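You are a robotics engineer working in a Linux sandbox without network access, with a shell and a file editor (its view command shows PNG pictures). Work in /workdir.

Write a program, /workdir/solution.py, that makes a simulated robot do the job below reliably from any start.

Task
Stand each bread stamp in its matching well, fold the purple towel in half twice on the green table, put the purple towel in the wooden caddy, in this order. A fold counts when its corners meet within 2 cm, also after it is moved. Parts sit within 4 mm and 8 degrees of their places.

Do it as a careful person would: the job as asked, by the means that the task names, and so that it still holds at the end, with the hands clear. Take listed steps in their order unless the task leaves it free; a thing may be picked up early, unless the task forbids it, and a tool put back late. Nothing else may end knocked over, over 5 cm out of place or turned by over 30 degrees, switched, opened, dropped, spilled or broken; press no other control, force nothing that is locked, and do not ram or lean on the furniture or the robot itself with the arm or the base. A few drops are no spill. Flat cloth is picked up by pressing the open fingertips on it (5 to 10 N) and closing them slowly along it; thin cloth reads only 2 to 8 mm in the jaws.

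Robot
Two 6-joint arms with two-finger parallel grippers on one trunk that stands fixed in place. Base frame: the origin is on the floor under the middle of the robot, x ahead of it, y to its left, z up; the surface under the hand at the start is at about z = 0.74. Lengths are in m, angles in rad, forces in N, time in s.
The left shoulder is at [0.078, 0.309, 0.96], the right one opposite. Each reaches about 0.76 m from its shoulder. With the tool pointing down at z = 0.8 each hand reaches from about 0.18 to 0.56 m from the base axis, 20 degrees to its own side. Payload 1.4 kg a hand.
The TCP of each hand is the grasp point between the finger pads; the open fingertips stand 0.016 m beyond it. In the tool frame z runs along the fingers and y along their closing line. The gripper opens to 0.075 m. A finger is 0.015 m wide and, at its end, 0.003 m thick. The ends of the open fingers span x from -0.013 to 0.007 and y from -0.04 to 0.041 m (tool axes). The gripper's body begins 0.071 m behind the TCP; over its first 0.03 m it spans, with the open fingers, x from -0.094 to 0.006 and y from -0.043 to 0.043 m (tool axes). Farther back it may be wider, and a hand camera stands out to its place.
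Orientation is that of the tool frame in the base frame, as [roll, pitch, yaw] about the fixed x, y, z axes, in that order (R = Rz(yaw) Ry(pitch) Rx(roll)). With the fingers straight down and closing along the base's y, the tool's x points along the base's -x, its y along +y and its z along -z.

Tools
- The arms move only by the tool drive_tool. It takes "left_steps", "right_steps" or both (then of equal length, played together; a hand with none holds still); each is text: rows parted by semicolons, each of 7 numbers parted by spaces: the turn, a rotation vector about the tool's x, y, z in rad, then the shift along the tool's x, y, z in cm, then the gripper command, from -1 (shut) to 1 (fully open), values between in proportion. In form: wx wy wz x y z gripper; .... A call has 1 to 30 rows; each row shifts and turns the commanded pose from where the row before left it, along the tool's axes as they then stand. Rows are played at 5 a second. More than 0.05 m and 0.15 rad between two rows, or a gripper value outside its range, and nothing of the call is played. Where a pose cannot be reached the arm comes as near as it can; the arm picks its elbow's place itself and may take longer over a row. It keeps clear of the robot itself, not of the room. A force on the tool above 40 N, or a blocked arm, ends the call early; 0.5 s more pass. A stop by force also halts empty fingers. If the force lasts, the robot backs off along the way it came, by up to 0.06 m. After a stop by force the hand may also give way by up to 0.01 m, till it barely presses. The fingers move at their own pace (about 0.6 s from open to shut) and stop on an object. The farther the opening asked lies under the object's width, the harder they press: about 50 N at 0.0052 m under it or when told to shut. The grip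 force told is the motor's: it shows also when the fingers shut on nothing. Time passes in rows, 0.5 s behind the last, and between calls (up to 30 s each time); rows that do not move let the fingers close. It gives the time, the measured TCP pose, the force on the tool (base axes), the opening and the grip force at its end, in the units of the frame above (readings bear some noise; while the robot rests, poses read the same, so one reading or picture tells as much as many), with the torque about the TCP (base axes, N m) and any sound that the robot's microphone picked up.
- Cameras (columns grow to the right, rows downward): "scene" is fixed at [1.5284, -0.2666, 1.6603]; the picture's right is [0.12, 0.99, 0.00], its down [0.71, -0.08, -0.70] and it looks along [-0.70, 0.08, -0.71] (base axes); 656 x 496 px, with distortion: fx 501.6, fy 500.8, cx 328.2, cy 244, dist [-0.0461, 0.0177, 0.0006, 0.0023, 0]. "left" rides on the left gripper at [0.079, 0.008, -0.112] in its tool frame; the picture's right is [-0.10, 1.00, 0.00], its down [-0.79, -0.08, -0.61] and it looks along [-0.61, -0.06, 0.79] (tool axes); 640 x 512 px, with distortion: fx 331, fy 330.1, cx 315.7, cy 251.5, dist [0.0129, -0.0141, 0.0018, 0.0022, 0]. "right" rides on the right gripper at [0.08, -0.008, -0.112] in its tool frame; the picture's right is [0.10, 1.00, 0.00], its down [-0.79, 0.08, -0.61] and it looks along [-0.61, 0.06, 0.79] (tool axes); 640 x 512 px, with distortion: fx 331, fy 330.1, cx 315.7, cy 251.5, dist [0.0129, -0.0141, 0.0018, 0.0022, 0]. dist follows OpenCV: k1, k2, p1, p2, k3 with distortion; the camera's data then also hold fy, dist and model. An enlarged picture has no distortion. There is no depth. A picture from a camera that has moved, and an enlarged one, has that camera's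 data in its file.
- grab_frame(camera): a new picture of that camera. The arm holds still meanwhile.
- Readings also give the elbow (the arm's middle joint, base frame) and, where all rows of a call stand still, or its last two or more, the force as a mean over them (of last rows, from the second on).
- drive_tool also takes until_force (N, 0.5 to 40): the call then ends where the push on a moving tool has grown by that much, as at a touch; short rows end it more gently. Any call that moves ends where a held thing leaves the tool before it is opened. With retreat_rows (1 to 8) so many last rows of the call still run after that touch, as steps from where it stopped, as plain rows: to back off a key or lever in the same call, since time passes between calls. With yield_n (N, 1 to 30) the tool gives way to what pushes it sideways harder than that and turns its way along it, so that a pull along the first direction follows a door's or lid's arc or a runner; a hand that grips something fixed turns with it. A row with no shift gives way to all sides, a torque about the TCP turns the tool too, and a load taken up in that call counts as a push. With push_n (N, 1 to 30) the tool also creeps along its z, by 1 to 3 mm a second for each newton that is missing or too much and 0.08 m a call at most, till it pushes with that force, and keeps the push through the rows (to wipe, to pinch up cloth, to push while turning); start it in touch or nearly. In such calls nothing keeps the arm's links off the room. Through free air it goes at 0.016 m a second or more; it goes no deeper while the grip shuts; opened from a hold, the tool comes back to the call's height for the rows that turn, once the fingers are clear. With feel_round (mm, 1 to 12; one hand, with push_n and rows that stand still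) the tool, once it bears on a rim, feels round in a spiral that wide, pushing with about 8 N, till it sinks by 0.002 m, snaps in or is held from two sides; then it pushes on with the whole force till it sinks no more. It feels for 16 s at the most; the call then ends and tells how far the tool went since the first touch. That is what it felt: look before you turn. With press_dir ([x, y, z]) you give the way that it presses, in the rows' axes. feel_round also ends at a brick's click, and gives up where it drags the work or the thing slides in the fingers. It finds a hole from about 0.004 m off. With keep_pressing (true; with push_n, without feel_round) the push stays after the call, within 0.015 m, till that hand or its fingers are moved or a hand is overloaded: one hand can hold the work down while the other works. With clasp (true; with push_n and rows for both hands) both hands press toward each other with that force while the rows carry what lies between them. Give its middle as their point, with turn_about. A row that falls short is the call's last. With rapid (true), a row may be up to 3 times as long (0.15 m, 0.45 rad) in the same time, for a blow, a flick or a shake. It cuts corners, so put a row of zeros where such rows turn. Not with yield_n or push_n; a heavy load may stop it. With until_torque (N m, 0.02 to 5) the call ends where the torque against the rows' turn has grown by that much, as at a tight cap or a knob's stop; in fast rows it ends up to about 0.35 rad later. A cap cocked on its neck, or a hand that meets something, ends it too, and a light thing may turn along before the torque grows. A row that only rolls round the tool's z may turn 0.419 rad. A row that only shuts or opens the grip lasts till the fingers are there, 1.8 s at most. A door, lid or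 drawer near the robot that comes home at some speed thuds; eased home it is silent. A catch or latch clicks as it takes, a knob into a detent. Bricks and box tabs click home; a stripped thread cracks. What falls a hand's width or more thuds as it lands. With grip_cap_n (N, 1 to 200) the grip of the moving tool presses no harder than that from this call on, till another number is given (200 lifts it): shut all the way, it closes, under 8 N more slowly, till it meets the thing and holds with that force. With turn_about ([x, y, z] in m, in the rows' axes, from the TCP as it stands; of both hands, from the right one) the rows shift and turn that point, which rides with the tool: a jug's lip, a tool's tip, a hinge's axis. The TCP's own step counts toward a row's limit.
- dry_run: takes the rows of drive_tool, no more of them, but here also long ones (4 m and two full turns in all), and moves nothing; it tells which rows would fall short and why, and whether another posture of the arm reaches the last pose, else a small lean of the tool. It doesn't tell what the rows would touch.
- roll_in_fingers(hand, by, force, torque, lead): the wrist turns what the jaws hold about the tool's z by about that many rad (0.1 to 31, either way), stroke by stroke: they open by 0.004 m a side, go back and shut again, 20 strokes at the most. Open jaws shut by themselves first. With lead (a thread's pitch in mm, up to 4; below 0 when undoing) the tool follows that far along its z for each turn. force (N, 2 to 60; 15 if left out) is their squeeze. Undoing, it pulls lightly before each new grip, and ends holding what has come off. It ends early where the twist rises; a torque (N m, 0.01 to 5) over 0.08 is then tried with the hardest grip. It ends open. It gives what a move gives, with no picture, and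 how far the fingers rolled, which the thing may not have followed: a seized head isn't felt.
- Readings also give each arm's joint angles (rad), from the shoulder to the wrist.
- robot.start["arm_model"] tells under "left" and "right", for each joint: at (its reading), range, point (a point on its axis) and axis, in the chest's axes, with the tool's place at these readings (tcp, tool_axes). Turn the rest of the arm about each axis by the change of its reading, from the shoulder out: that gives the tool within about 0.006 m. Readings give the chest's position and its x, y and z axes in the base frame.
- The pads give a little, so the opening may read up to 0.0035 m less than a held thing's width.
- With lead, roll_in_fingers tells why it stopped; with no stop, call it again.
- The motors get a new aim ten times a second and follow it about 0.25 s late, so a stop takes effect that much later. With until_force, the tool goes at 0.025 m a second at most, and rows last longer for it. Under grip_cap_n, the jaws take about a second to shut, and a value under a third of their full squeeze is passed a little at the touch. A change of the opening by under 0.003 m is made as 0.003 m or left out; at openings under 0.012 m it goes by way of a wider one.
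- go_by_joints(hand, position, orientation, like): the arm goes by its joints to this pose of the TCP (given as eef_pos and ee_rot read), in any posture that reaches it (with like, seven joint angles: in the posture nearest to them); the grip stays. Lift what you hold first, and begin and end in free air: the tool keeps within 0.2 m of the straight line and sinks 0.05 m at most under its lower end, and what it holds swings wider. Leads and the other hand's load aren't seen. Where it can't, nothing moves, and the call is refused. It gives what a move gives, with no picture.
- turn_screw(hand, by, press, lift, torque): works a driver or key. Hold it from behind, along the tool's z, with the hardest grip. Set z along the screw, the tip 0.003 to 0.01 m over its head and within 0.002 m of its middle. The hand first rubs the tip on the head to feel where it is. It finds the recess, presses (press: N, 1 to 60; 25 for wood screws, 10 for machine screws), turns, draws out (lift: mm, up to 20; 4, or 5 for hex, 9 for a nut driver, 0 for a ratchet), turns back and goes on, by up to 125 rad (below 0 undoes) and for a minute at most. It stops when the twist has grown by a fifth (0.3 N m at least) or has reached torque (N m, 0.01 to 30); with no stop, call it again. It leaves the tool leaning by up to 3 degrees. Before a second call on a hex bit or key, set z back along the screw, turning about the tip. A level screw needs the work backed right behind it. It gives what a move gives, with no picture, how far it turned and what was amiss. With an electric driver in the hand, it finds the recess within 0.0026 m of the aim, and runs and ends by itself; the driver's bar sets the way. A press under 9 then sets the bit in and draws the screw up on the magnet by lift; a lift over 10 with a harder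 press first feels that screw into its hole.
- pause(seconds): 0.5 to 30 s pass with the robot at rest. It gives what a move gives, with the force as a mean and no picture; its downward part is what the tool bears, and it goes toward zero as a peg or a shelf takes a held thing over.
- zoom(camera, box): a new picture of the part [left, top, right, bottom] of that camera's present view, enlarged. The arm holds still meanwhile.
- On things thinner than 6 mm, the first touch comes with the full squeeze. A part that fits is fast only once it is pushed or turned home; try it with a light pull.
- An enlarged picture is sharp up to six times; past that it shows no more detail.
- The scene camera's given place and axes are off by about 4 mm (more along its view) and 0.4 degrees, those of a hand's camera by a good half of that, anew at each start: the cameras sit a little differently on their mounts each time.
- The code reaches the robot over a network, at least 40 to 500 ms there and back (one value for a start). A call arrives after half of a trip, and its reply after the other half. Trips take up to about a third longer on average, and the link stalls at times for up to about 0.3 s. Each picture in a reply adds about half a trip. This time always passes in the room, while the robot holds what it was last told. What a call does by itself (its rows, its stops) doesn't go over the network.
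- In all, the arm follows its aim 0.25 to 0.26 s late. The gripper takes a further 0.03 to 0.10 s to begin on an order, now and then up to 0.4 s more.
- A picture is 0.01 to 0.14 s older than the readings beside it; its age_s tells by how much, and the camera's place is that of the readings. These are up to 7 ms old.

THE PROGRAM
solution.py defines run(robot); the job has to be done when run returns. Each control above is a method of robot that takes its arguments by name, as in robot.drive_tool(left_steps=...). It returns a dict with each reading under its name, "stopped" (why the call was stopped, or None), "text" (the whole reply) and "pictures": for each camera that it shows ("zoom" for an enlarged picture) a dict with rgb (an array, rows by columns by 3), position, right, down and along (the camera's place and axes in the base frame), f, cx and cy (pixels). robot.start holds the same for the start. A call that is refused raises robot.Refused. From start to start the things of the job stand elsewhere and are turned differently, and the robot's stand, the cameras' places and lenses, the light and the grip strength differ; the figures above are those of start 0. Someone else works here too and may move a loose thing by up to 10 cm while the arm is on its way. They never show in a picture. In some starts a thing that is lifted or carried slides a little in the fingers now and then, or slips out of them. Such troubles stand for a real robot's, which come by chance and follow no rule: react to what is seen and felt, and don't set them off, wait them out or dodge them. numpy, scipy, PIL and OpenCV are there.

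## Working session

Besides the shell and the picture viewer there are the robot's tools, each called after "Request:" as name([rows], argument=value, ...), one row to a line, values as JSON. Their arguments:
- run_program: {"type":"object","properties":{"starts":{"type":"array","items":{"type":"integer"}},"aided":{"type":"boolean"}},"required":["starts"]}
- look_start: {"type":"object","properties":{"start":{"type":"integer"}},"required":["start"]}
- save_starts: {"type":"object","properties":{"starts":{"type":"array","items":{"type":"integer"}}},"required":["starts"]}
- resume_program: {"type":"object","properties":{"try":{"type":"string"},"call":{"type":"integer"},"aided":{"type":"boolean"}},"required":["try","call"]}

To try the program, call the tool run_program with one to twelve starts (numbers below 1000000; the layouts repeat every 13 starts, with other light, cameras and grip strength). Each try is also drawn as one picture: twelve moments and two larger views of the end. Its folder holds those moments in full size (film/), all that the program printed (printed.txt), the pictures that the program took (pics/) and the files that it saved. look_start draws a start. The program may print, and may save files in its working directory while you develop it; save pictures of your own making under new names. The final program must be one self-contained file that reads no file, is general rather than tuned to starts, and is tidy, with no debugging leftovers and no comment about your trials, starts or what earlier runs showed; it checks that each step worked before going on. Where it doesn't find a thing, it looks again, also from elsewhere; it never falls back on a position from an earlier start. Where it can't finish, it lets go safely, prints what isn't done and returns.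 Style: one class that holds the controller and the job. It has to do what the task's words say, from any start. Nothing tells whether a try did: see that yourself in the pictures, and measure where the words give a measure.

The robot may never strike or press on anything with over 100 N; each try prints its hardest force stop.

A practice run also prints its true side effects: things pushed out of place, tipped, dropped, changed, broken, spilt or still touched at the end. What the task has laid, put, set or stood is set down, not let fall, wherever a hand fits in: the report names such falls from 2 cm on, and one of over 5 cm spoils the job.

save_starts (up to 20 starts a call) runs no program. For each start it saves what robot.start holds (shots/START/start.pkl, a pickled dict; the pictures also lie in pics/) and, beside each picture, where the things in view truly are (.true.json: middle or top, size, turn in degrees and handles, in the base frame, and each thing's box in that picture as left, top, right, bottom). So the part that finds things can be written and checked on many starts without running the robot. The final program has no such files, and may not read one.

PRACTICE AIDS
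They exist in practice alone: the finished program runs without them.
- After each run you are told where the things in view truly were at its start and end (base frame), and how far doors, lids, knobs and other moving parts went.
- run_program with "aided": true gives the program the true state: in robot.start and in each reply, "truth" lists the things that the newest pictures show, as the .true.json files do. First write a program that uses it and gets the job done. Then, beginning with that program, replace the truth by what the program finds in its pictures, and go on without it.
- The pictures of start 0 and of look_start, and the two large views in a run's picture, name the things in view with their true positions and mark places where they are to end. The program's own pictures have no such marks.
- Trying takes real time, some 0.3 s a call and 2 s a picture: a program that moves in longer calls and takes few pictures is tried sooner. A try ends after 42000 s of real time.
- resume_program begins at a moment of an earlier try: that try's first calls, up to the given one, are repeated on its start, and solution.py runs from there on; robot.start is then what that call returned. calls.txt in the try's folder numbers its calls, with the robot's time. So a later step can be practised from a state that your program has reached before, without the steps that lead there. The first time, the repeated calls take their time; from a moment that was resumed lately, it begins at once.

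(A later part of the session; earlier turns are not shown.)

```bash
cd /workdir; cat src/dev_tail.py; cat src/e66.py src/e69.py src/e71.py; cat src/cl.sh
```

```text
import builtins, os, pickle, time
np.set_printoptions(precision=4, suppress=True, linewidth=170)
def log(*a):
    with open('log.txt', 'a') as f: builtins.print(*a, file=f)
def things(r): return {t['name'] + ('_top' if 'top' in t else ''): t for t in r.get('truth', [])}
def start_no(): return int(os.getcwd().split('start')[-1].split('_')[0])
class Spy:
    def __init__(s, robot): s.r = robot; s.start = robot.start; s.Refused = robot.Refused; s.truth = things(robot.start); s.n = 0; s.pics = []
    def __getattr__(s, name):
        def call(**kw):
            r = getattr(s.r, name)(**kw); s.n += 1; s.truth.update(things(r)); s.last = r
            x = [l for l in r['text'].split('\n') if not l.startswith(('left_', 'right_', 'chest', 'clock', 'left joints', 'right joints'))]
            if any(x) and name == "drive_tool": log('  TEXT', s.n, ' '.join(x)[:300])
            if 'out of reach' in r['text']: log('  ROWS', {k: str(v)[:300] for k, v in kw.items()}, r['text'])
            return r
        return call
class Dev(Job):
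    def __init__(s, robot):
        super().__init__(Spy(robot))
    def drive(s, *a, **k):
        r = super().drive(*a, **k)
        if s.overview is not None: s.save()
        return r
    def show(s, *hands, tag=''):
        for h in hands:
            p, R = s.pose(h); g, G = s.goal[h][:2]
            dq = joints_of(h, *s.read_pose(h))[0] - joints_of(h, *s.aim[h])[0]
            log(tag, '#%d' % s.robot.n, h[0], 't', s.reading['clock'], p, 'err', ((p - g) * 1000).round(1), np.degrees(G @ turn_between(G, R)).round(1), 'dq', (dq * 1000).round(), 'F', s.reading[h + '_force'], 'w', s.width(h), s.reading[h + '_grip_force'])
    def towel(s, tag=''):
        t = s.robot.truth['purple towel']
        C = np.array(t['own_corners']); D = np.linalg.norm(C[:, None] - C[None], axis=2)
        u = unit((np.array(t['centre']) - C.mean(0)) * [1, 1, 0]); a = turn(0.62 * Z) @ u; rel = (C[:3] - C[3]) @ np.array([a, np.cross(a, Z), Z]).T
        if D.max() < 0.09: log('TOWEL', tag, '#%d' % s.robot.n, 'at', C[3].round(3), 'loop,closed,up', *(rel * 1000).round().astype(int), 'max', round(D.max() * 1000), 'top', t['top_z'], 'open', t['lies_open'])
        else: log('TOWEL', tag, '#%d' % s.robot.n, C.round(3).tolist(), '1-0, 2-3', *((C[[1, 2]] - C[[0, 3]]) * 1000).round().astype(int), 'top', t['top_z'], 'open', t['lies_open'])
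        return C
    def save(s, name='state.pkl'):
        pickle.dump({k: v for k, v in s.__dict__.items() if k not in ('robot', 'reading', 'fit_log') and not k.startswith('overview')} | dict(goal={h: tuple(g) for h, g in s.goal.items()}, overview=Record(K=s.overview.K, R=s.overview.R, t=s.overview.t, image=np.zeros((*s.overview.image.shape[:2], 0)))), open('%03d_' % s.robot.n + name, 'wb'))
    def load(s, f):
        d = pickle.load(open(f, 'rb')); s.__dict__.update(d)
        s.goal = {h: Step(*g) for h, g in d['goal'].items()}; s.overview.image = np.zeros((496, 656, 0))
    def z(s, p, w=0.6, tag=''):
        s.scene_view(np.array(p, float), w); return s.towel(tag)

def dry(j, plans):
    aim, goal = dict(j.aim), dict(j.goal)
    k = {h + '_steps': ';'.join(j.row_to(h, s._replace(opening=0.0)) for s in plans[h]) for h in plans}
    j.aim, j.goal = aim, goal
    return j.robot.dry_run(**k)
Dev.note = lambda s, **k: log('  note', '#%d' % s.robot.n, ' '.join(f'{a} {np.round(b, 4)}' for a, b in k.items()))
def _peek(s, p, tag, w=0.4):
    s.z(p, w, tag); log('    widths', s.width(LEFT), s.width(RIGHT))
Dev.peek = _peek
def _find_folded(s, *a, **k):
    P = Job.find_folded(s, *a, **k); s.towel('seen'); s.save(); return P
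Dev.find_folded = _find_folded
def _bodies(s, without=None): return Job.bodies(s, without) + getattr(s, 'virtual', [])
Dev.bodies = _bodies
def fake_stamps(s):
    s.stamps = {}; s.virtual = [s.in_its_well(k) for k in range(5)]; s.board = board_body(s.caddy.R, placed(s.caddy, np.array([0.02, 0.21, 0])))
def _find_towel(s):
    T = Job.find_towel(s); C = s.towel('flat'); log('   found', T.middle, C.mean(0), heading(T.across), T.whole); return T
Dev.find_towel = _find_towel
def _calibrate(s):
    Job.calibrate(s); s.off = s.caddy.t - s.robot.truth['wooden caddy']['centre']; s.off[2] = 0; s.save()
    log('CAL off', s.off, 'yaw', heading(s.caddy.R[:, 0]), 'corner', s.table_corner, 'chi', (s.fit_log.fun[39:] ** 2).mean().round(2), len(s.fit_log.fun), *[(s.error[h] * 1000).round().astype(int) for h in SIDE])
Dev.calibrate = _calibrate
def true_mid(s, kind):
    t = s.robot.truth.get(STAMP_NAMES[kind] + ' bread stamp')
    return (np.array(t['centre']) + s.off, t['tilt']) if t else (np.zeros(3), None)
def report(s, tag, stamp):
    c, tilt = true_mid(s, stamp.kind)
    log('   ', tag, '#%d' % s.robot.n, 't', s.reading['clock'], 'kind', stamp.kind, 'est-true', ((placed(stamp, 0.046 * Z) - c) * 1000).round(1), 'tilt', round(np.degrees(np.arccos(min(1, stamp.R[2, 2]))), 1), tilt, 'true-well', ((c - 0.046 * Z - s.well(stamp.kind)) * 1000).round(1), 'w', s.width(LEFT))
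def keep(s, view, tag):
    v = Record(**{k: x for k, x in vars(view).items() if k not in ('chance', 'image')}, rgb=np.uint8(view.image.clip(0, 255).round()))
    pickle.dump(dict(view=v, truth=dict(s.robot.truth), off=getattr(s, 'off', None), caddy=s.caddy, board=s.board, stamps=s.stamps, held=s.held, pose=s.pose(LEFT), corner=s.table_corner), open('%03d_%s.view' % (s.robot.n, tag), 'wb'))
    return view
Dev.hand_view = lambda s, hand: keep(s, Job.hand_view(s, hand), hand)
Dev.scene_view = lambda s, *a: keep(s, Job.scene_view(s, *a), 'scene')
def _survey(s):
    Job.survey(s); b = s.robot.truth['stamp board']
    log('SURVEY board', ((s.board.t - b['centre'] - s.off) * 1000).round(1), np.degrees(heading(s.board.R[:, 0])).round(1), b['yaw'] - 90)
    for st in s.stamps.values(): report(s, 'found', st)
    s.save()
Dev.survey = _survey
def _see_held(s, view, *a):
    st = Job.see_held(s, view, *a); report(s, 'held', st); return st
Dev.see_held = _see_held
def desc(A):
    az = heading(A[:, 1]) - np.pi / 2; return 'az %d tilt %d' % ((np.degrees(az) + 180) % 360 - 180, np.degrees(np.arctan2(A[:, 2] @ level(az), -A[2, 2])))
def _take(s, stamp, grasp):
    log('TAKE #%d' % s.robot.n, stamp.kind, 'cost %.2f' % grasp.cost, grasp.along, desc(grasp.step.axes), 'real %d' % (time.time() - T0)); Job.take(s, stamp, grasp)
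Dev.take = _take
def _release(s, opening):
    k = s.held.kind; log('    release', desc(s.goal[LEFT].axes))
    try: Job.release(s, opening)
    finally:
        if k in s.stamps: report(s, 'SET', s.stamps[k])
    s.save()
Dev.release = _release
T0 = time.time()
def print(*a): log('PRINT', *a); builtins.print(*a)
def _settle(s, *a, **k):
    n = s.robot.n; Job.settle(s, *a, **k); log('    settle', s.robot.n - n, ((s.pose(LEFT)[0] - s.goal[LEFT].position) * 1000).round(1))
Dev.settle = _settle
Dev.peek_hand = lambda s, tag: s.hand_view(LEFT) if getattr(s, 'verbose', 0) else None
ALONG, ACROSS = -0.006, 0.012
def _raw(j, tag, p):
    if not getattr(j, 'verbose', 0): return
    j.scene_view(np.array(p, float) + 0.08 * Y, 0.42); t = j.robot.truth['purple towel']; C = np.array(t['own_corners'])
    log(tag, '#%d' % j.robot.n, 'tip', (j.tip(RIGHT) * 1000).round(), *(C * 1000).round().astype(int), 'top', t['top_z'], 'w', j.width(RIGHT))
Dev.raw = _raw
SKEW = {LEFT: 0.0, RIGHT: 0.0}; LOOP = -0.003
def run(robot):
    j = Dev(robot); j.calibrate(); fake_stamps(j)
    for step in (j.fold_lengthwise, j.fold_across, j.stow_towel):
        log('=====', step.__name__, j.robot.n, 'real', round(time.time() - T0)); step()
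    log('real', time.time() - T0)
def run(robot):
    j = Dev(robot); j.load('/workdir/runs/087_start1/031_state.pkl'); j.verbose = 1
    j.fold_across()
    j.packet_to_caddy()
    log('real', time.time() - T0)
def watch():
    old = Dev.drive
    def drive(j, *a, **k):
        r = old(j, *a, **k)
        if j.tip(RIGHT)[2] < 0.75: j.robot.zoom(camera='right', box=[205, 130, 425, 306]); log('   w', j.width(RIGHT), 'tip', j.tip(RIGHT), j.reading['right_force'])
        return r
    Dev.drive = drive
def run(robot):
    j = Dev(robot); j.load('/workdir/runs/092_start9/035_state.pkl'); strip = j.find_strip(); watch()
    bite, end = j.take_end(strip)
    j.lead({RIGHT: [Step(j.goal[RIGHT].position + 0.02 * Z, push=0, rows=2), Step(j.goal[RIGHT].position + 0.05 * Z - 0.02 * Y)]}); j.robot.zoom(camera='right', box=[205, 130, 425, 306]); j.peek(bite, 'up', 0.25)
#!/bin/sh
# compact cloth log
cd /workdir; date; for d in $(ls -dtr runs/* | tail -${1:-1}); do echo "== $d $(tail -n 1 $d/calls.txt)"; grep 'TOWEL seen\|TOWEL turned\|lack 0.0.* back\|lack -0.0.* back\|drift\| off \[\[.*w \|PRINT\|length.*angle\|TEXT' $d/log.txt | grep -v 'open 0.[12][0-9]* *XX' | sed 's/  */ /g; s/TOWEL seen //; s/\[\[0.*\]\] 1-0/1-0/; s/ note //; s/loop,closed,up //; s/ 0\. \]/]/g' | awk '{k=$0; sub(/^#[0-9]+/,"",k); if (k!=p) print; p=k}' | cut -c1-130; grep -A30 Traceback $d/printed.txt | grep -v '\^\|~~' | cut -c1-160 | tail -3; done
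```

```bash
cd /workdir; cat src/a_head.py
```

```text
"""Stands five bread stamps in their wells, folds a towel twice and lays it in the caddy.

Things are found by fitting their known shapes to the pictures. The caddy also serves as the
target against which the scene camera and the joints of both arms are calibrated.
Lengths are in m and angles in rad, in the base frame unless a comment says otherwise.
"""
from collections import namedtuple
from contextlib import suppress
from itertools import product
from types import SimpleNamespace as Record

import cv2
import numpy as np
from scipy.optimize import least_squares
from scipy.spatial.transform import Rotation

X, Y, Z = np.eye(3)
TABLE_Z, TABLE_LENGTH = 0.74, 1.2

LEFT, RIGHT = "left", "right"
SIDE = {LEFT: 1, RIGHT: -1}
JOINT_RANGE = np.array([[-2.58, 3.01], [-1.53, 2.05], [0.04, 3.05], [-1.53, 1.53], [0.04, 3.1], [-2.05, 2.05]])
JOINT_STIFFNESS = np.array([80, 80, 80, 10, 10, 10])  # N m per rad
UPPER_ARM, FOREARM = 0.264, np.array([0.245, 0, 0.06])
WRIST_TO_TCP = np.array([0.044, 0, 0.1663])
FINGERTIP = np.array([-0.003, 0, 0.016])
FULL_OPENING = 0.075
HAND = np.zeros(3), np.eye(3)  # the tool's pose in its own frame
FINGER_SECTIONS = ((0.016, -0.007, 0.003), (0.008, -0.012, 0.005), (0, -0.018, 0.007), (-0.01, -0.027, 0.01), (-0.02, -0.036, 0.013),
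                   (-0.03, -0.047, 0.017), (-0.04, -0.06, 0.022), (-0.052, -0.094, 0.026), (-0.068, -0.094, 0.027))  # z, least x, thickness
FINGER_ENDS = np.array([[0.003, 0.04, 0.016], [0.003, -0.04, 0.016]])  # as a hand's camera sees them, in tool axes

# The five stamps and their wells go by their colours, from the largest to the smallest.
RED, YELLOW, WHITE, GREEN, BLUE, WOOD, TABLE, BOARD, GREY, PURPLE, SHADED_WOOD = range(11)
STAMP_NAMES = ("largest", "large", "medium", "small", "smallest")
HEAD_RADIUS = np.array([0.027, 0.0235, 0.02, 0.017, 0.014])
WELLS = np.array([[x, 0.101, 0.008] for x in (-0.1034, -0.0388, 0.0188, 0.0704, 0.1165)])
TOWEL_WIDTH, TOWEL_LENGTH = 0.317, 0.46
HOVER = 0.06  # how far from a stamp the open hand stops to look at it
HALF_SPAN = 0.175  # from the open towel's middle to where a hand takes it

# Each colour as a chain of regressions on g = log(green), r = log(red) - g and b = log(blue) - g:
# mean and spread of g; mean, slope on g and spread of r; mean, slopes on g and r, spread of b.
COLOURS = np.float32([
    [3.48, 0.45, 1.30, -0.25, 0.15, -0.37, 0.08, -0.09, 0.12],
    [4.52, 0.45, 0.42, -0.28, 0.07, -1.43, -0.38, -1.64, 0.19],
    [4.89, 0.33, 0.11, -0.16, 0.05, -0.18, 0.00, -1.04, 0.05],
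    [4.24, 0.45, -0.67, -0.19, 0.19, -0.85, 0.05, 0.16, 0.12],
    [3.81, 0.45, -0.37, -0.12, 0.17, 0.34, -0.07, -0.52, 0.08],
    [4.71, 0.40, 0.38, -0.33, 0.07, -0.67, -0.10, -1.12, 0.17],
    [5.05, 0.35, -0.25, 0.20, 0.08, -0.21, 0.15, 0.00, 0.07],
    [5.12, 0.22, 0.15, -0.22, 0.04, -0.37, 0.10, -1.57, 0.05],
    [3.65, 0.42, 0.06, 0.01, 0.07, -0.13, 0.05, -0.06, 0.09],
    [4.55, 0.45, 0.44, -0.35, 0.11, 0.40, -0.10, 0.59, 0.08]])


# A stage of a move: the TCP's pose, the jaws' opening, a downward push in N and the least number of
# rows to take for it. What is None stays as it was.
Step = namedtuple("Step", "position axes opening push rows", defaults=[None] * 5)


# What an arm's readings miss: offsets of its joints, a shift of its base, and a turn and a shift of its camera.
JOINTS, BASE, CAMERA_TURN, CAMERA_SHIFT = slice(0, 6), slice(6, 9), slice(9, 12), slice(12, 15)
ERROR_SPREAD = np.r_[0.004, 0.004, 0.004, 0.06, 0.04, 0.05, np.repeat([0.05, 0.003], 3), 0.002, 0.002, 0.003]


class Trouble(Exception):
    """A step did not go as planned."""


# ---------------------------------------------------------------- geometry and kinematics

def turn(vector):
    return cv2.Rodrigues(np.asarray(vector, float))[0]


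def turn_between(start, end):
    """The rotation vector, in the axes of start, that leads to end."""
    return Rotation.from_matrix(start.T @ end).as_rotvec()


def unit(vector):
    return vector / np.linalg.norm(vector, axis=-1, keepdims=True)


def heading(vector):
    return np.arctan2(vector[1], vector[0])


def level(angle):
    return np.array([np.cos(angle), np.sin(angle), 0])


def angle_between(start, end):
    """The turn about z that leads from one direction to another."""
    return heading(turn(-heading(start) * Z) @ end)


def flat(point):
    return np.array([point[0], point[1], TABLE_Z])


def tool_axes(azimuth, tilt, roll=0.0):
    """Fingers down, then tilted to point toward the azimuth, then rolled about themselves."""
    return turn(azimuth * Z) @ turn(-tilt * Y) @ np.diag([-1.0, 1, -1]) @ turn(roll * Z)


def fingertips(position, axes):
    return position + axes @ FINGERTIP


def tips_at(point, axes, *rest, **named):
    """The step that brings the middle of the fingertips to a point."""
    return Step(point - axes @ FINGERTIP, axes, *rest, **named)


def between(start, end, part):
    position, opening, push = (old + part * (new - old) for old, new in
                               ((start.position, end.position), (start.opening, end.opening), (start.push, end.push)))
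    return Step(position, start.axes @ turn(part * turn_between(start.axes, end.axes)), opening, push)


def shoulder(hand):
    return np.array([0.06, 0.3 * SIDE[hand], 0.96])


def pose_of(hand, q):
    """The position and axes of the TCP at these joint angles."""
    side = SIDE[hand]
    axes = turn(-side * q[0] * Z)
    position = shoulder(hand) + axes @ (0.02 * X)
    for angle, link in ((q[1], UPPER_ARM * Z), (q[2] - np.pi / 2, FOREARM), (q[3], 0.074 * X)):
        axes = axes @ turn(angle * Y)
        position = position + axes @ link
    axes = axes @ turn(side * (q[4] - np.pi / 2) * Z) @ turn(-side * q[5] * X) @ turn(np.pi / 2 * Y)
    return position + axes @ WRIST_TO_TCP, axes


def joints_of(hand, position, axes, offsets=0):
    """The joint angles for one pose or many, and the room they leave to their limits (below 0: out of reach)."""
    x, y, z = np.moveaxis(position - axes @ WRIST_TO_TCP - shoulder(hand), -1, 0)
    (_, jaw_x, tool_x), (_, jaw_y, tool_y), (_, jaw_z, tool_z) = np.moveaxis(axes, (-2, -1), (0, 1))
    azimuth = np.arctan2(y, x)
    tool, jaw = (tool_x + 1j * tool_y) / np.exp(1j * azimuth), (jaw_x + 1j * jaw_y) / np.exp(1j * azimuth)
    lean = np.arcsin(np.clip(tool.imag, -1, 1))
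    pitch = (np.arctan2(-tool_z, tool.real) + np.pi / 2) % (2 * np.pi) - np.pi / 2
    pitched = (jaw.real + 1j * jaw_z) * np.exp(1j * pitch)
    roll = np.arctan2(pitched.imag, jaw.imag * np.cos(lean) - pitched.real * np.sin(lean))
    out, up = np.hypot(x, y) - 0.02 - 0.074 * np.cos(pitch), z + 0.074 * np.sin(pitch)
    span, fore = np.hypot(out, up), np.linalg.norm(FOREARM)
    bend = np.arccos(np.clip((span ** 2 - UPPER_ARM ** 2 - fore ** 2) / (2 * UPPER_ARM * fore), -1, 1))
    lift = np.arctan2(out, up) - np.arctan2(fore * np.sin(bend), UPPER_ARM + fore * np.cos(bend))
    elbow, side = bend + np.arctan2(FOREARM[2], FOREARM[0]), SIDE[hand]
    q = np.stack([-side * azimuth, lift, elbow, pitch - lift - elbow + np.pi / 2, np.pi / 2 + side * lean, -side * roll], -1) - offsets
    return q, np.minimum(10 * (UPPER_ARM + fore - span), np.minimum(q - JOINT_RANGE[:, 0], JOINT_RANGE[:, 1] - q).min(-1))


# ---------------------------------------------------------------- shapes
# A body has axes R and an origin t. It consists of cones (x, y, r0, z0, r1, z1, colour) around
# its z and of boxes (two corners, colour). Colour -1 marks a surface of no definite colour.

def lathe(x, y, profile, colours):
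    return [(x, y, *profile[i], *profile[i + 1], colour) for i, colour in enumerate(colours)]


def caddy_body(axes, origin):
    cones = []
    for kind, ((x, y, floor), r) in enumerate(zip(WELLS, HEAD_RADIUS)):
        ring = [(r + 0.0043, floor), (r + 0.0043, 0.0246), (r + 0.003, 0.0247), (r + 0.0005, floor)]
        cones += lathe(x, y, ring, [kind] * 3)
    x, y, wall, floor, top = 0.1448, 0.14, 0.0065, 0.008, 0.0288
    walls = [(-x, at, x, at + wall) for at in (-y, 0.062, y - wall)] + [(at, -y, at + wall, y) for at in (-x, x - wall)]
    boxes = [(-x, -y, 0, x, y, floor, SHADED_WOOD)]
    boxes += [(x0, y0, top - 1e-5, x1, y1, top, WOOD) for x0, y0, x1, y1 in walls]
    boxes += [(x0, y0, floor, x1, y1, top - 1e-5, SHADED_WOOD) for x0, y0, x1, y1 in walls]
    return Record(R=axes, t=origin, cones=np.array(cones), boxes=np.array(boxes))


def board_body(axes, origin):
    return Record(R=axes, t=origin, cones=np.zeros((0, 7)), boxes=np.array([[-0.16, -0.04, 0, 0.16, 0.04, 0.01, BOARD]]))


def stamp_profile(kind):
    """Radius and height along a stamp, from the ends of its pins to the end of its handle."""
    r = HEAD_RADIUS[kind]
    return np.array([(0, 0), (r - 0.002, 0.0001), (r - 0.002, 0.0099), (r, 0.01), (r, 0.0183), (r, 0.0256), (r, 0.0262),
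                     (0.0086, 0.036), (0.0132, 0.0697), (0.0124, 0.0864), (0.0067, 0.092), (0, 0.0921)])


def stamp_body(kind, axes, origin):
    cones = lathe(0, 0, stamp_profile(kind), [-1, -1, -1, WOOD, kind] + [WOOD] * 6)
    return Record(R=axes, t=origin, cones=np.array(cones), boxes=np.zeros((0, 7)), kind=kind)


def placed(body, points):
    return points @ body.R.T + body.t


def covers(body, points):
    """Whether these points lie over the base of the caddy or over the board."""
    return (abs((points - body.t) @ body.R[:, :2]) < body.boxes[0, 3:5]).all(-1)


def carried(body, start, end):
    """A body as it lies after its holder has moved from one pose to another."""
    spin = end[1] @ start[1].T
    return Record(**{**vars(body), "R": spin @ body.R, "t": end[0] + spin @ (body.t - start[0])})


# ---------------------------------------------------------------- pictures

def make_view(picture):
    """An undistorted picture with its camera (K, R, t) and each pixel's chance of each colour."""
    matrix = np.array([[picture["f"], 0, picture["cx"]], [0, picture.get("fy", picture["f"]), picture["cy"]], [0, 0, 1]])
    rgb = picture["rgb"]
    if picture.get("dist") is not None:
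        rgb = cv2.undistort(rgb, matrix, np.array(picture["dist"], float))
    image = cv2.GaussianBlur(rgb.astype(np.float32), (0, 0), 0.7)
    axes = Rotation.from_matrix(np.stack([picture[name] for name in ("right", "down", "along")], 1)).as_matrix()
    return Record(image=image, chance=colour_chances(image), K=matrix, R=axes, t=np.array(picture["position"], float))


def colour_chances(image):
    """How well each pixel suits each colour, from 0 to 1, after balancing the picture on the table's green."""
    red, green, blue = cv2.split(np.log(image + 6))
    tones = np.array([green, red - green, blue - green])
    table = (tones[0] > 4.3) & (tones[1] < -0.1) & (abs(tones[2] + 0.2) < 0.25)
    if table.mean() > 0.03:
        tones -= 0.7 * (np.median(tones[:, table], axis=1) - COLOURS[TABLE, [0, 2, 5]])[:, None, None]
    chance = []
    for g0, g_spread, r0, r_on_g, r_spread, b0, b_on_g, b_on_r, b_spread in COLOURS:
        g, r, b = tones[0] - g0, tones[1] - r0, tones[2] - b0
        miss = (g / g_spread) ** 2 + ((r - r_on_g * g) / r_spread) ** 2 + ((b - b_on_g * g - b_on_r * r) / b_spread) ** 2
        chance.append((1 + miss / 8) ** -4.5 / (g_spread * r_spread * b_spread) ** 0.7)
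    chance = np.array(chance) / sum(chance) * np.clip((image.max(2) - 8) / 20, 0, 1)
    chance[WOOD] += 0.3 * (chance[WHITE] + chance[BOARD] + chance[YELLOW])
    return np.concatenate([chance, [np.maximum(chance[WOOD], 0.6 * np.clip((70 - image.max(2)) / 30, 0, 1) * (tones[1] > 0.1))]])


def project(view, points):
    seen = (points - view.t) @ view.R @ view.K.T
    return seen[..., :2] / np.maximum(seen[..., 2:], 1e-3)


def rays(view, pixels):
    return np.concatenate([pixels, np.ones_like(pixels[..., :1])], -1) @ np.linalg.inv(view.K).T @ view.R.T


def on_level(view, pixels, height):
    ray = rays(view, pixels)
    return view.t + ray * (height - view.t[2]) / np.minimum(ray[..., 2:], -1e-6)


def chance_at(view, colour, pixels):
    """The chance of a colour at these pixels; 0 outside the picture."""
    height, width = view.image.shape[:2]
    x, y = np.moveaxis(np.rint(pixels).astype(int), -1, 0)
    return view.chance[colour, y.clip(0, height - 1), x.clip(0, width - 1)] * ((x >= 0) & (x < width) & (y >= 0) & (y < height))


def cast(view, pixels, bodies):
    """Depth, colour and body index (-1: the table) of what these pixels should show."""
    ray = rays(view, pixels)
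    depth = (TABLE_Z - view.t[2]) / np.minimum(ray[:, 2], -1e-6)
    colour, owner = np.full(len(ray), TABLE), np.full(len(ray), -1)
    for index, body in enumerate(bodies):
        eye, way = (view.t - body.t) @ body.R, ray @ body.R + 1e-12
        wx, wy, wz = way.T[:, :, None]
        x, y, r0, z0, r1, z1, colours = body.cones.T
        slope = (r1 - r0) / (z1 - z0)
        dx, dy, radius = eye[0] - x, eye[1] - y, r0 + slope * (eye[2] - z0)
        a, b = wx ** 2 + wy ** 2 - (slope * wz) ** 2, dx * wx + dy * wy - radius * slope * wz
        root = b * b - a * (dx ** 2 + dy ** 2 - radius ** 2)
        hits = (np.array([-1, 1])[:, None, None] * np.sqrt(abs(root)) - b) / a
        part = (eye[2] + hits * wz - z0) / (z1 - z0)
        hits = np.where((root > 0) & (part >= 0) & (part <= 1) & (hits > 0), hits, np.inf).min(0)
        low, high = (body.boxes[:, :3] - eye) / way[:, None], (body.boxes[:, 3:6] - eye) / way[:, None]
        enter, leave = np.minimum(low, high).max(2), np.maximum(low, high).min(2)
        hits = np.hstack([hits, np.where((enter < leave) & (enter > 0), enter, np.inf)])
        nearer = hits.min(1) < depth
        depth[nearer], owner[nearer] = hits.min(1)[nearer], index
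        colour[nearer] = np.r_[colours, body.boxes[:, 6]][hits.argmin(1)[nearer]]
    return depth, colour, owner


def outline(view, body):
    """Points on a body's rims, level edges and silhouette, and their tangents, in its own frame."""
    eye = (view.t - body.t) @ body.R
    gap = 4 * max(np.linalg.norm(eye), 0.15) / view.K[0, 0]
    points, tangents, lines = [], [], []
    for x, y, r0, z0, r1, z1, _ in body.cones:
        middle = np.array([x, y, 0])
        for radius, z in [(r0, z0), (r1, z1)] if z1 < z0 else [(r0, z0)]:
            angles = np.linspace(0, 2 * np.pi, int(2 * np.pi * radius / gap), endpoint=False)
            around = np.c_[np.cos(angles), np.sin(angles), 0 * angles]
            points.append(middle + radius * around + z * Z)
            tangents.append(np.cross(Z, around))
        grazing = (r0 + (r1 - r0) * (eye[2] - z0) / (z1 - z0)) / np.hypot(eye[0] - x, eye[1] - y)
        if abs(grazing) < 1 and abs(z1 - z0) > 0.002:
            for angle in heading(eye - middle) + np.array([1, -1]) * np.arccos(grazing):
                lines.append((middle + r0 * level(angle) + z0 * Z, middle + r1 * level(angle) + z1 * Z))
    for x0, y0, z0, x1, y1, z1, _ in body.boxes:
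        for z in (z0, z1) if z1 - z0 > 0.001 else ():
            corners = np.array([[x0, y0, z], [x1, y0, z], [x1, y1, z], [x0, y1, z]])
            lines += zip(corners, np.roll(corners, 1, 0))
    for start, end in lines:
        count = max(1, int(np.linalg.norm(end - start) / gap))
        points.append(start + (np.arange(count)[:, None] + 0.5) / count * (end - start))
        tangents.append(np.tile(unit(end - start), (count, 1)))
    return np.vstack(points), np.vstack(tangents)


def expected_edges(view, body, others, shading=False):
    """The outline points that should show as a change of colour, or also those with a change of shade only."""
    points, tangents = outline(view, body)
    pixels = project(view, placed(body, points))
    normals = unit((project(view, placed(body, points + 1e-4 * tangents)) - pixels) @ [[0, 1], [-1, 0]] + 1e-12)
    distance = (placed(body, points) - view.t) @ view.R[:, 2]
    keep = (pixels > 4).all(1) & (pixels < np.array(view.image.shape[1::-1]) - 5).all(1) & (distance > 0.02)
    points, pixels, normals, distance = points[keep], pixels[keep], normals[keep], distance[keep]
    probes = np.vstack([pixels + step * normals for step in (-2, -0.15, 0.15, 2)])
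    depth, colour, owner = (found.reshape(4, -1) for found in cast(view, probes, [body, *others]))
    unhidden = depth[1:3].min(0) > distance - 0.002 - 0.004 * (depth[1:3].max(0) > distance + 0.004)
    keep = (colour[1] != colour[2]) & (colour[0] == colour[1]) & (colour[2] == colour[3]) & (colour.min(0) >= 0)
    keep &= unhidden & (owner[1:3] == 0).any(0) & (shading | ~np.isin(colour, (WOOD, SHADED_WOOD)).all(0))
    return Record(view=view, points=points[keep], pixels=pixels[keep], normals=normals[keep],
                  before=colour[1][keep], after=colour[2][keep])


def match_edges(edges, reach):
    """Where, within reach pixels along its normal, each expected edge is seen, and how surely."""
    view, steps = edges.view, np.arange(-reach - 3, reach + 3.01, 0.5)
    line = (edges.pixels[:, None] + steps[:, None] * edges.normals[:, None]).astype(np.float32)
    before, after = chance_at(view, edges.before[:, None], line), chance_at(view, edges.after[:, None], line)
    fit = np.sqrt(np.maximum(before[:, :-12], before[:, 2:-10]) * np.maximum(after[:, 12:], after[:, 10:-2]))
    shade = np.sqrt(cv2.remap(view.image, line, None, cv2.INTER_LINEAR, borderMode=cv2.BORDER_REPLICATE) + 4)
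    change = shade[:, 7:-5] - shade[:, 5:-7]
    change = np.linalg.norm(change - 0.6 * change.mean(2, keepdims=True), axis=2)
    steps, rows, around = steps[6:-6], np.arange(len(line)), np.array([[-1], [0], [1]])
    best = (fit * np.sqrt(change) * (1 - 0.3 * (steps / reach) ** 2)).argmax(1).clip(1, len(steps) - 2)
    for _ in range(2):
        best = (best + change[rows, best + around].argmax(0) - 1).clip(1, len(steps) - 2)
    low, peak, high = change[rows, best + around]
    offset = steps[best] + 0.5 * np.clip(0.5 * (low - high) / np.minimum(low - 2 * peak + high, -1e-6), -0.5, 0.5)
    edges.found = edges.pixels + offset[:, None] * edges.normals
    edges.weight = np.clip((fit[rows, best] - 0.15) / 0.4, 0, 1)
    return edges


def best_shift(view, body, reach, others=()):
    """The shift of the whole outline that suits the colours best, and its score from 0 to 1."""
    edges = expected_edges(view, body, others)
    if not len(edges.points):
        return np.zeros(2), 0.0
    some = slice(None, None, len(edges.points) // 200 + 1)
    steps = np.arange(-reach, reach + 1, 2)
    shifts = np.array(list(product(steps, steps)))[:, None]
    pixels, across = edges.pixels[some] + shifts, 3 * edges.normals[some]
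    score = np.sqrt(chance_at(view, edges.before[some], pixels - across) * chance_at(view, edges.after[some], pixels + across)).mean(1)
    return shifts[score.argmax(), 0], score.max()


def align(views, body, put, start, spread, reaches, others=()):
    """Fits the values with which put() places a body or a camera so that the body's edges lie as seen."""
    values = start = np.array(start, float)
    for reach in reaches:
        put(values)
        edges = [expected_edges(view, body, others, reach < 4) for view in views]
        edges = [match_edges(one, reach) for one in edges if len(one.points) > 3]
        if not edges:
            return Record(values=values, count=0, share=0.0, certainty=np.zeros((len(start), len(start))))
        weight, scale = np.concatenate([one.weight for one in edges]), max(0.5, reach / 4)

        def misses(trial):
            put(trial)
            return np.concatenate([((project(e.view, placed(body, e.points)) - e.found) * e.normals).sum(1) for e in edges])

        def residuals(trial):
            miss = misses(trial)
            return np.r_[weight * np.sign(miss) * scale * np.sqrt(np.log1p((miss / scale) ** 2)), (trial - start) / spread]

        solution = least_squares(residuals, values, x_scale=0.01, max_nfev=15)
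        values = solution.x
    good = (weight > 0.5) & (abs(misses(values)) < 1.2)
    return Record(values=values, count=good.sum(), share=good.mean(), certainty=solution.jac.T @ solution.jac)


def align_camera(view, body, reach, spread=(0.1, 0.02), others=()):
    """Moves a view's camera to where it sees the body as the picture does."""
    axes, origin = view.R, view.t

    def put(values):
        view.R, view.t = axes @ turn(values[:3]), origin + values[3:]

    shift = best_shift(view, body, reach, others)[0] / view.K[0, 0]
    return align([view], body, put, [shift[1], -shift[0], 0, 0, 0, 0], np.repeat(spread, 3), (14, 8, 4, 3, 2), others)


def align_flat(views, body, reaches=(14, 8, 4, 3, 2), others=()):
    """Slides and turns a body on the table to where the views show it."""
    axes, origin = body.R, body.t

    def put(values):
        body.R, body.t = turn(values[2] * Z) @ axes, origin + [values[0], values[1], 0]

    return align(views, body, put, np.zeros(3), np.array([0.05, 0.05, 0.3]), reaches, others)


def find_rectangle(view, colours, half, height, others=()):
    """Turn and place of the rectangle of these colours and half size that is best ringed by the table."""
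    grid = np.stack(np.meshgrid(np.arange(0.1, 1.1, 0.01), np.arange(-0.8, 0.9, 0.01), [height], indexing="ij"), -1)[:, :, 0]
    pixels = project(view, grid)
    hidden = cast(view, pixels.reshape(-1, 2), others)[2].reshape(grid.shape[:2]) >= 0
    inside = sum(chance_at(view, one, pixels) for one in colours).clip(0, 1) * ~hidden
    outside = np.maximum(chance_at(view, TABLE, pixels), hidden)
    cells = np.stack(np.meshgrid(*[np.arange(-26, 27) * 0.01] * 2, indexing="ij"), -1)
    best = []
    for angle in np.radians(np.arange(-90, 90, 4)):
        beyond = (abs(cells @ turn(angle * Z)[:2, :2]) - half).max(-1)
        masks = np.float32([beyond < 0, (beyond > 0.01) & (beyond < 0.03)])
        score = sum(cv2.filter2D(seen, -1, mask / mask.sum(), borderType=cv2.BORDER_CONSTANT) for seen, mask in zip((inside, outside), masks))
        best.append((score.max(), angle, score.argmax()))
    _, angle, index = max(best)
    return turn(angle * Z), np.append(grid.reshape(-1, 3)[index, :2], TABLE_Z)


def fingertip_pixels(views):
    """Where a hand's pictures show the ends of its dark open fingers, or None."""
    light, seen = np.sqrt(np.max([view.image.max(2) for view in views], 0)), []
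    for column, row in project(Record(K=views[0].K, R=views[0].mount[0], t=views[0].mount[1]), FINGER_ENDS).astype(int) - 20:
        patch = light[row:row + 40, column:column + 40]
        dark, bright = np.percentile(patch, [10, 55])
        finger = np.clip(2 * (bright - patch) / (bright - dark + 1e-6) - 0.5, 0, 1)
        finger *= cv2.dilate(np.uint8(largest_patch(finger > 0.5)), np.ones((3, 3)))
        area = finger.sum(1).cumsum()
        if area[0] > 0 or area[-1] < 100 or bright - dark < 2:
            return None
        seen.append([column + np.interp(40, area, (finger @ np.arange(40)).cumsum()) / 40, row + np.interp(40, area, np.arange(40))])
    return np.array(seen)


def largest_patch(mask):
    count, labels, stats, _ = cv2.connectedComponentsWithStats(mask.astype(np.uint8))
    return labels == 1 + stats[1:, cv2.CC_STAT_AREA].argmax() if count > 1 else mask


def table_grid(middle, half, cell, height=0.002):
    """Points in rows along y and columns along x around a point of the table."""
    xs, ys = (at + cell * np.arange(-round(reach / cell), round(reach / cell) + 1) for at, reach in zip(middle, half))
    return np.stack(np.meshgrid(xs, ys, [TABLE_Z + height], indexing="ij"), -1)[:, :, 0]


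def from_above(view, grid):
    """The chances of the towel's ground, of its stripes and of the table at the points of a grid."""
    pixels = project(view, grid).astype(np.float32)
    layers = view.chance[PURPLE], view.chance[WHITE] + view.chance[BOARD], view.chance[TABLE]
    return np.stack([cv2.remap(layer.astype(np.float32), pixels, None, cv2.INTER_LINEAR) for layer in layers], -1)


def near_right_corner(view, point):
    """The corner of the table that is nearest to the robot and on its right."""
    grid = table_grid(point, (0.4, 0.9), 0.002, 0)
    seen = from_above(view, grid)
    top = largest_patch(cv2.morphologyEx(np.uint8(seen[..., 0] + seen[..., 2] > 0.5), cv2.MORPH_CLOSE, np.ones((9, 1))))
    near, right = grid[top.argmax(0)[top.any(0)], 0, 0], grid[0, top.argmax(1)[top.any(1)], 1]
    return flat([np.percentile(near, 30), np.median(right)])


def towel_points(view, middle, height=0.002, half=(0.35, 0.4)):
    """The points of a 1 mm grid around a place at which the view shows the towel."""
    grid = table_grid(middle, half, 0.001, height)
    seen = from_above(view, grid)
    purple = cv2.morphologyEx(np.uint8(seen[..., 0] > 0.5), cv2.MORPH_OPEN, np.ones((3, 3))) * (grid[..., 0] > 0.2)
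    near = cv2.dilate(purple, cv2.getStructuringElement(cv2.MORPH_ELLIPSE, (29, 29)))
    cloth = near * (seen[..., 0] + seen[..., 1] > 0.5)
    cloth = cv2.morphologyEx(cv2.morphologyEx(cloth, cv2.MORPH_CLOSE, np.ones((5, 5))), cv2.MORPH_OPEN, np.ones((3, 3)))
    return grid[largest_patch(cloth > 0)]


def corner_of(points, way):
    """The corner of a patch of points that lies farthest along a diagonal way."""
    if not len(points):
        raise Trouble("a corner is not seen where it should be")
    reach = points @ unit(way)
    return flat(points[reach > reach.max() - 0.003].mean(0) + 0.003 * unit(way))


def border_of(points, through, way, half=0.015):
    """Where a patch of points ends along a way, going by a band around the line through a point."""
    along, beside = (points - through) @ way, (points - through) @ np.cross(Z, way)
    lanes = [along[abs(beside - at) < 0.001] for at in np.arange(-half, half, 0.002)]
    ends = [lane.max() for lane in lanes if len(lane)]
    if len(ends) < len(lanes) / 2:
        raise Trouble("an edge is not seen where it should be")
    return flat(through + np.median(ends) * way)


def rectangle_of(points, way):
    """The least rectangle around a patch of points; its length is taken along the side that is nearest to a way."""
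    middle, size, angle = cv2.minAreaRect(np.float32(points[:, :2]))
    side = max(range(4), key=lambda side: level(np.radians(angle + 90 * side)) @ way)
    along = level(np.radians(angle + 90 * side))
    return Record(points=points, middle=flat(middle), along=along, across=np.cross(along, Z), length=size[side % 2], breadth=size[1 - side % 2])


def cloth_shift(close_view, view, point):
    """How far the cloth around a point lies, in a close view, from where another view has it."""
    close, wide = from_above(close_view, table_grid(point, (0.08, 0.08), 0.001)), from_above(view, table_grid(point, (0.1, 0.1), 0.001))
    close, wide = (cv2.GaussianBlur(seen, (0, 0), 1.5) for seen in (close, wide))
    both = cv2.matchTemplate(wide.sum(2), close.sum(2), cv2.TM_CCORR)
    score = cv2.matchTemplate(wide, close, cv2.TM_CCORR) / np.maximum(both, 500)
    shifts = table_grid(np.zeros(2), (0.02, 0.02), 0.001)[..., :2]
    best = np.unravel_index((score - 15 * (shifts ** 2).sum(2)).argmax(), score.shape)
    return np.append(-shifts[best], 0), score[best]
```

```bash
cd /workdir; cat src/b_job.py
```

```text
# ---------------------------------------------------------------- the controller and the job

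class Job:
    def __init__(self, robot):
        self.robot, self.reading = robot, robot.start
        self.error = {hand: np.zeros(15) for hand in SIDE}
        self.aim = {hand: self.read_pose(hand) for hand in SIDE}
        self.goal = {hand: Step(*self.aim[hand], FULL_OPENING, 0.0) for hand in SIDE}
        self.trim = {hand: np.zeros(6) for hand in SIDE}
        self.scene_fix = np.eye(3), np.zeros(3)
        self.overview = self.caddy = self.board = self.table_corner = self.held = self.loop = None
        self.stamps = {}

    # ---- moving

    def read_pose(self, hand):
        return np.array(self.reading[hand + "_eef_pos"]), Rotation.from_euler("xyz", self.reading[hand + "_ee_rot"]).as_matrix()

    def width(self, hand):
        return self.reading[hand + "_width"]

    def true_pose(self, hand, q):
        """Where the tool truly is when the joints read these angles."""
        position, axes = pose_of(hand, q + self.error[hand][JOINTS])
        return position + self.error[hand][BASE], axes

    def joints(self, hand, position, axes):
        """What the joints read when the tool truly is at this pose."""
        return joints_of(hand, position - self.error[hand][BASE], axes, self.error[hand][JOINTS])[0]

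    def pose(self, hand):
        """Where the tool truly is."""
        return self.true_pose(hand, joints_of(hand, *self.read_pose(hand))[0])

    def room(self, hand, position, axes):
        """The room to the limits of reach at a true pose; below 0 the pose can't be reached."""
        return joints_of(hand, position - self.error[hand][BASE], axes, self.error[hand][JOINTS])[1]

    def drive(self, plans, pace=0.045, **options):
        """Leads one hand or both through lists of steps; returns why the robot stopped, or None."""
        rows = {hand: [self.goal[hand]] for hand in plans}
        for stage in zip(*plans.values()):
            count = 1
            for hand, wish in zip(plans, stage):
                start = rows[hand][-1]
                end = start._replace(**{name: value for name, value in wish._asdict().items() if value is not None})
                rows[hand].append(end)
                count = max(count, wish.rows or 1, np.linalg.norm(end.position - start.position) / pace + abs(end.push - start.push) / 4,
                            np.linalg.norm(turn_between(start.axes, end.axes)) / 0.135 + abs(end.push - start.push) / 7)
            for row in rows.values():
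                row[-1:] = [between(*row[-2:], part) for part in np.linspace(0, 1, int(np.ceil(count)) + 1)[1:]]
        for hand, row in rows.items():
            if min(self.room(hand, step.position, step.axes) for step in row[1:]) < -0.02:
                raise Trouble(f"the {hand} hand can't reach that far")
        for first in range(1, len(row), 30):
            steps = {hand + "_steps": ";".join(self.row_to(hand, step) for step in row[first:first + 30]) for hand, row in rows.items()}
            self.reading = self.robot.drive_tool(**steps, **options)
            stop = self.reading["stopped"] or ("out of reach" if "out of reach" in self.reading["text"] else None)
            if stop:
                for hand in plans:
                    self.take_over(hand)
                return stop
        return None

    def lead(self, plans, pace=0.045):
        """Drives through steps that nothing should stop."""
        stop = self.drive(plans, pace)
        if stop:
            raise Trouble(f"a hand was stopped: {stop}")

    def row_to(self, hand, step):
        """The row that leads on to a step. To push down, the soft joints are aimed as far past it as they will yield."""
        q = self.joints(hand, step.position, step.axes) + self.trim[hand]
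        if step.push:
            heights = np.array([fingertips(*self.true_pose(hand, q + 1e-4 * one))[2] for one in np.eye(7, 6)])
            q = q - step.push * (heights[:6] - heights[6]) / 1e-4 / JOINT_STIFFNESS
        (position, axes), (old_position, old_axes) = pose_of(hand, q), self.aim[hand]
        self.aim[hand], self.goal[hand] = (position, axes), step
        row = *turn_between(old_axes, axes), *(100 * (position - old_position) @ old_axes), 2 * step.opening / FULL_OPENING - 1
        return " ".join(f"{value:.5f}" for value in row)

    def take_over(self, hand):
        """Goes on from where the tool is, as the robot does after a stop."""
        self.aim[hand], self.trim[hand] = self.read_pose(hand), np.zeros(6)
        self.goal[hand] = Step(*self.pose(hand), self.goal[hand].opening, 0.0)

    def sweep(self, hand, start, end, count=None):
        """Steps that lead from one step to another by even turns of the joints."""
        first, last = self.joints(hand, *start[:2]), self.joints(hand, *end[:2])
        count = count or int(abs(last - first).max() / 0.25) + 1
        return [Step(*self.true_pose(hand, q), end.opening, end.push) for q in np.linspace(first, last, count + 1)[1:]]

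    def swing(self, targets):
        """Sweeps of equal length that lead each hand to its target."""
        count = max(len(self.sweep(hand, self.goal[hand], target)) for hand, target in targets.items())
        return {hand: self.sweep(hand, self.goal[hand], target, count) for hand, target in targets.items()}

    def rest_pose(self, hand):
        position = np.array([0.24, 0.42 * SIDE[hand], 1.06])
        return position, tool_axes(heading(position - shoulder(hand)), 0.3)

    def park(self, *hands):
        self.drive(self.swing({hand: Step(*self.rest_pose(hand), FULL_OPENING) for hand in hands}))

    # ---- looking

    def scene_view(self, point=None, width=None):
        """A picture from the scene camera: all of it, or enlarged to this width around a point."""
        if point is None:
            picture = self.robot.grab_frame(camera="scene")["pictures"]["scene"]
        else:
            size = np.array(self.overview.image.shape[1::-1])
            half = np.minimum(width * self.overview.K[0, 0] / np.linalg.norm(point - self.overview.t) / 2, size[0] / 2) * size / size[0]
            middle = np.clip(project(self.overview, point), half, size - half)
            picture = self.robot.zoom(camera="scene", box=[int(value) for value in (*(middle - half), *(middle + half))])["pictures"]["zoom"]
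        view = make_view(picture)
        view.R, view.t = self.scene_fix[0] @ view.R, view.t + self.scene_fix[1]
        if point is None:
            self.overview = view
        return view

    def hand_view(self, hand):
        view = make_view(self.robot.grab_frame(camera=hand)["pictures"][hand])
        position, axes = self.read_pose(hand)
        view.hand, view.joints = hand, joints_of(hand, position, axes)[0]
        view.mount = axes.T @ view.R, (view.t - position) @ axes
        view.R, view.t = self.hand_camera(view)
        return view

    def mounted(self, view):
        """The true axes and place, in the tool's frame, of the camera that took a hand's picture."""
        (axes, origin), error = view.mount, self.error[view.hand]
        return axes @ turn(error[CAMERA_TURN]), origin + axes @ error[CAMERA_SHIFT]

    def hand_camera(self, view):
        (position, axes), (mount_axes, mount_origin) = self.true_pose(view.hand, view.joints), self.mounted(view)
        return axes @ mount_axes, position + axes @ mount_origin

    def look_at(self, hand, point, distance, tilt=0.0, roll=0.0, swerve=0.0):
        """A hand's picture that has the point in the part that the fingers leave free."""
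        for swerve, tilt, distance in product(swerve * np.linspace(1, 0, 6), np.arange(tilt, 1.2, 0.1), distance + np.arange(3) * 0.05):
            axes = tool_axes(heading(point - shoulder(hand)) + swerve, tilt, roll)
            position = point - axes @ (distance * np.array([-0.34, 0, 0.94]) + [0.079, 0, -0.112])
            if position[2] > TABLE_Z + 0.15 and self.room(hand, position, axes) > 0.08:
                self.drive({hand: self.swing({hand: Step(position, axes, FULL_OPENING)})[hand] + [Step(rows=1)]})
                return self.hand_view(hand)
        raise Trouble(f"the {hand} hand has no view of {point.round(2)}")

    # ---- calibration

    def find_caddy(self):
        """Finds the caddy with the scene camera; returns the enlarged view of it."""
        axes, origin = find_rectangle(self.scene_view(), (WOOD, WHITE), (0.145, 0.14), TABLE_Z + 0.015)
        view, fits = self.scene_view(origin, 0.62), []
        for quarter in range(4):
            caddy = caddy_body(axes @ turn(quarter * np.pi / 2 * Z), origin)
            caddy.t = on_level(view, project(view, origin) + best_shift(view, caddy, 24)[0], TABLE_Z)
            align_flat([view], caddy, (14, 8, 4))
            fits.append((best_shift(view, caddy, 0)[1], caddy))
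        score, self.caddy = max(fits, key=lambda fit: fit[0])
        if score < 0.45:
            raise Trouble("the caddy was not found")
        align_flat([view], self.caddy, (3, 2))
        return view

    def calibrate(self):
        """Finds the errors of both arms and of the scene camera, and the caddy's place, from views of the caddy."""
        self.park(*SIDE)
        scene, sightings, finger_ends = self.find_caddy(), [], []
        for hand in (RIGHT, LEFT):
            views = [self.hand_view(hand)]
            for distance, tilt, roll in ((0.36, 0.0, 0.0), (0.3, 0.5, 0.8), (0.32, 0.4, -0.8)):
                views.append(self.look_at(hand, placed(self.caddy, 0.03 * Y), distance, tilt, roll))
                fit = align_camera(views[-1], self.caddy, 50)
                if fit.share > 0.5 and fit.count > 250:
                    spread = np.linalg.inv(fit.certainty) + np.diag(np.repeat([0.002, 0.0006], 3) ** 2)
                    sightings.append((views[-1], np.linalg.cholesky(np.linalg.inv(spread)).T))
                    self.fit_errors(sightings, finger_ends)
            pixels = fingertip_pixels(views)
            finger_ends += [(views[0], pixels)] * (pixels is not None)
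            self.park(hand)
        if min(sum(view.hand == hand for view, _ in sightings) for hand in SIDE) < 2:
            raise Trouble("the hands' cameras don't see the caddy well")
        axes, origin = scene.R, scene.t
        shift, spin = self.fit_errors(sightings, finger_ends)
        self.caddy.R, self.caddy.t = spin @ self.caddy.R, self.caddy.t + shift
        align_camera(scene, self.caddy, 50, (0.01, 0.012))
        self.scene_fix = scene.R @ axes.T @ self.scene_fix[0], scene.t - origin + self.scene_fix[1]
        self.table_corner = near_right_corner(self.scene_view(), self.caddy.t)

    def fit_errors(self, sightings, finger_ends):
        """Fits the arms' errors to where the hands' cameras saw the caddy and their own fingers.

        Returns the shift and the turn of the caddy that go with them.
        """
        def residuals(values):
            self.error = {LEFT: values[:15], RIGHT: values[15:30]}
            shift, spin = np.array([*values[30:32], 0]), turn(values[32] * Z)
            misses = [values / np.r_[ERROR_SPREAD, ERROR_SPREAD, 0.015, 0.015, 0.006]]
            for hand in SIDE:  # pointing down ahead of its shoulder, a hand is within millimetres of where it reads
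                ahead = shoulder(hand) + [0.34, 0, -0.11]
                misses.append((self.true_pose(hand, joints_of(hand, ahead, tool_axes(0, 0))[0])[0] - ahead) / 0.004)
            for view, weight in sightings:
                axes, origin = self.hand_camera(view)
                misses.append(weight @ np.r_[turn_between(spin @ view.R, axes), origin - spin @ (view.t - self.caddy.t) - self.caddy.t - shift])
            for view, pixels in finger_ends:
                axes, origin = self.mounted(view)
                misses.append((project(Record(K=view.K, R=axes, t=origin), FINGER_ENDS) - pixels).ravel() / 0.5)
            return np.concatenate(misses)

        solution = least_squares(residuals, np.zeros(33), x_scale=0.01, loss="soft_l1", f_scale=2)
        self.fit_log = solution
        residuals(solution.x)
        for hand in SIDE:
            self.goal[hand] = Step(*self.true_pose(hand, joints_of(hand, *self.aim[hand])[0]), *self.goal[hand][2:])
        return np.array([*solution.x[30:32], 0]), turn(solution.x[32] * Z)
```

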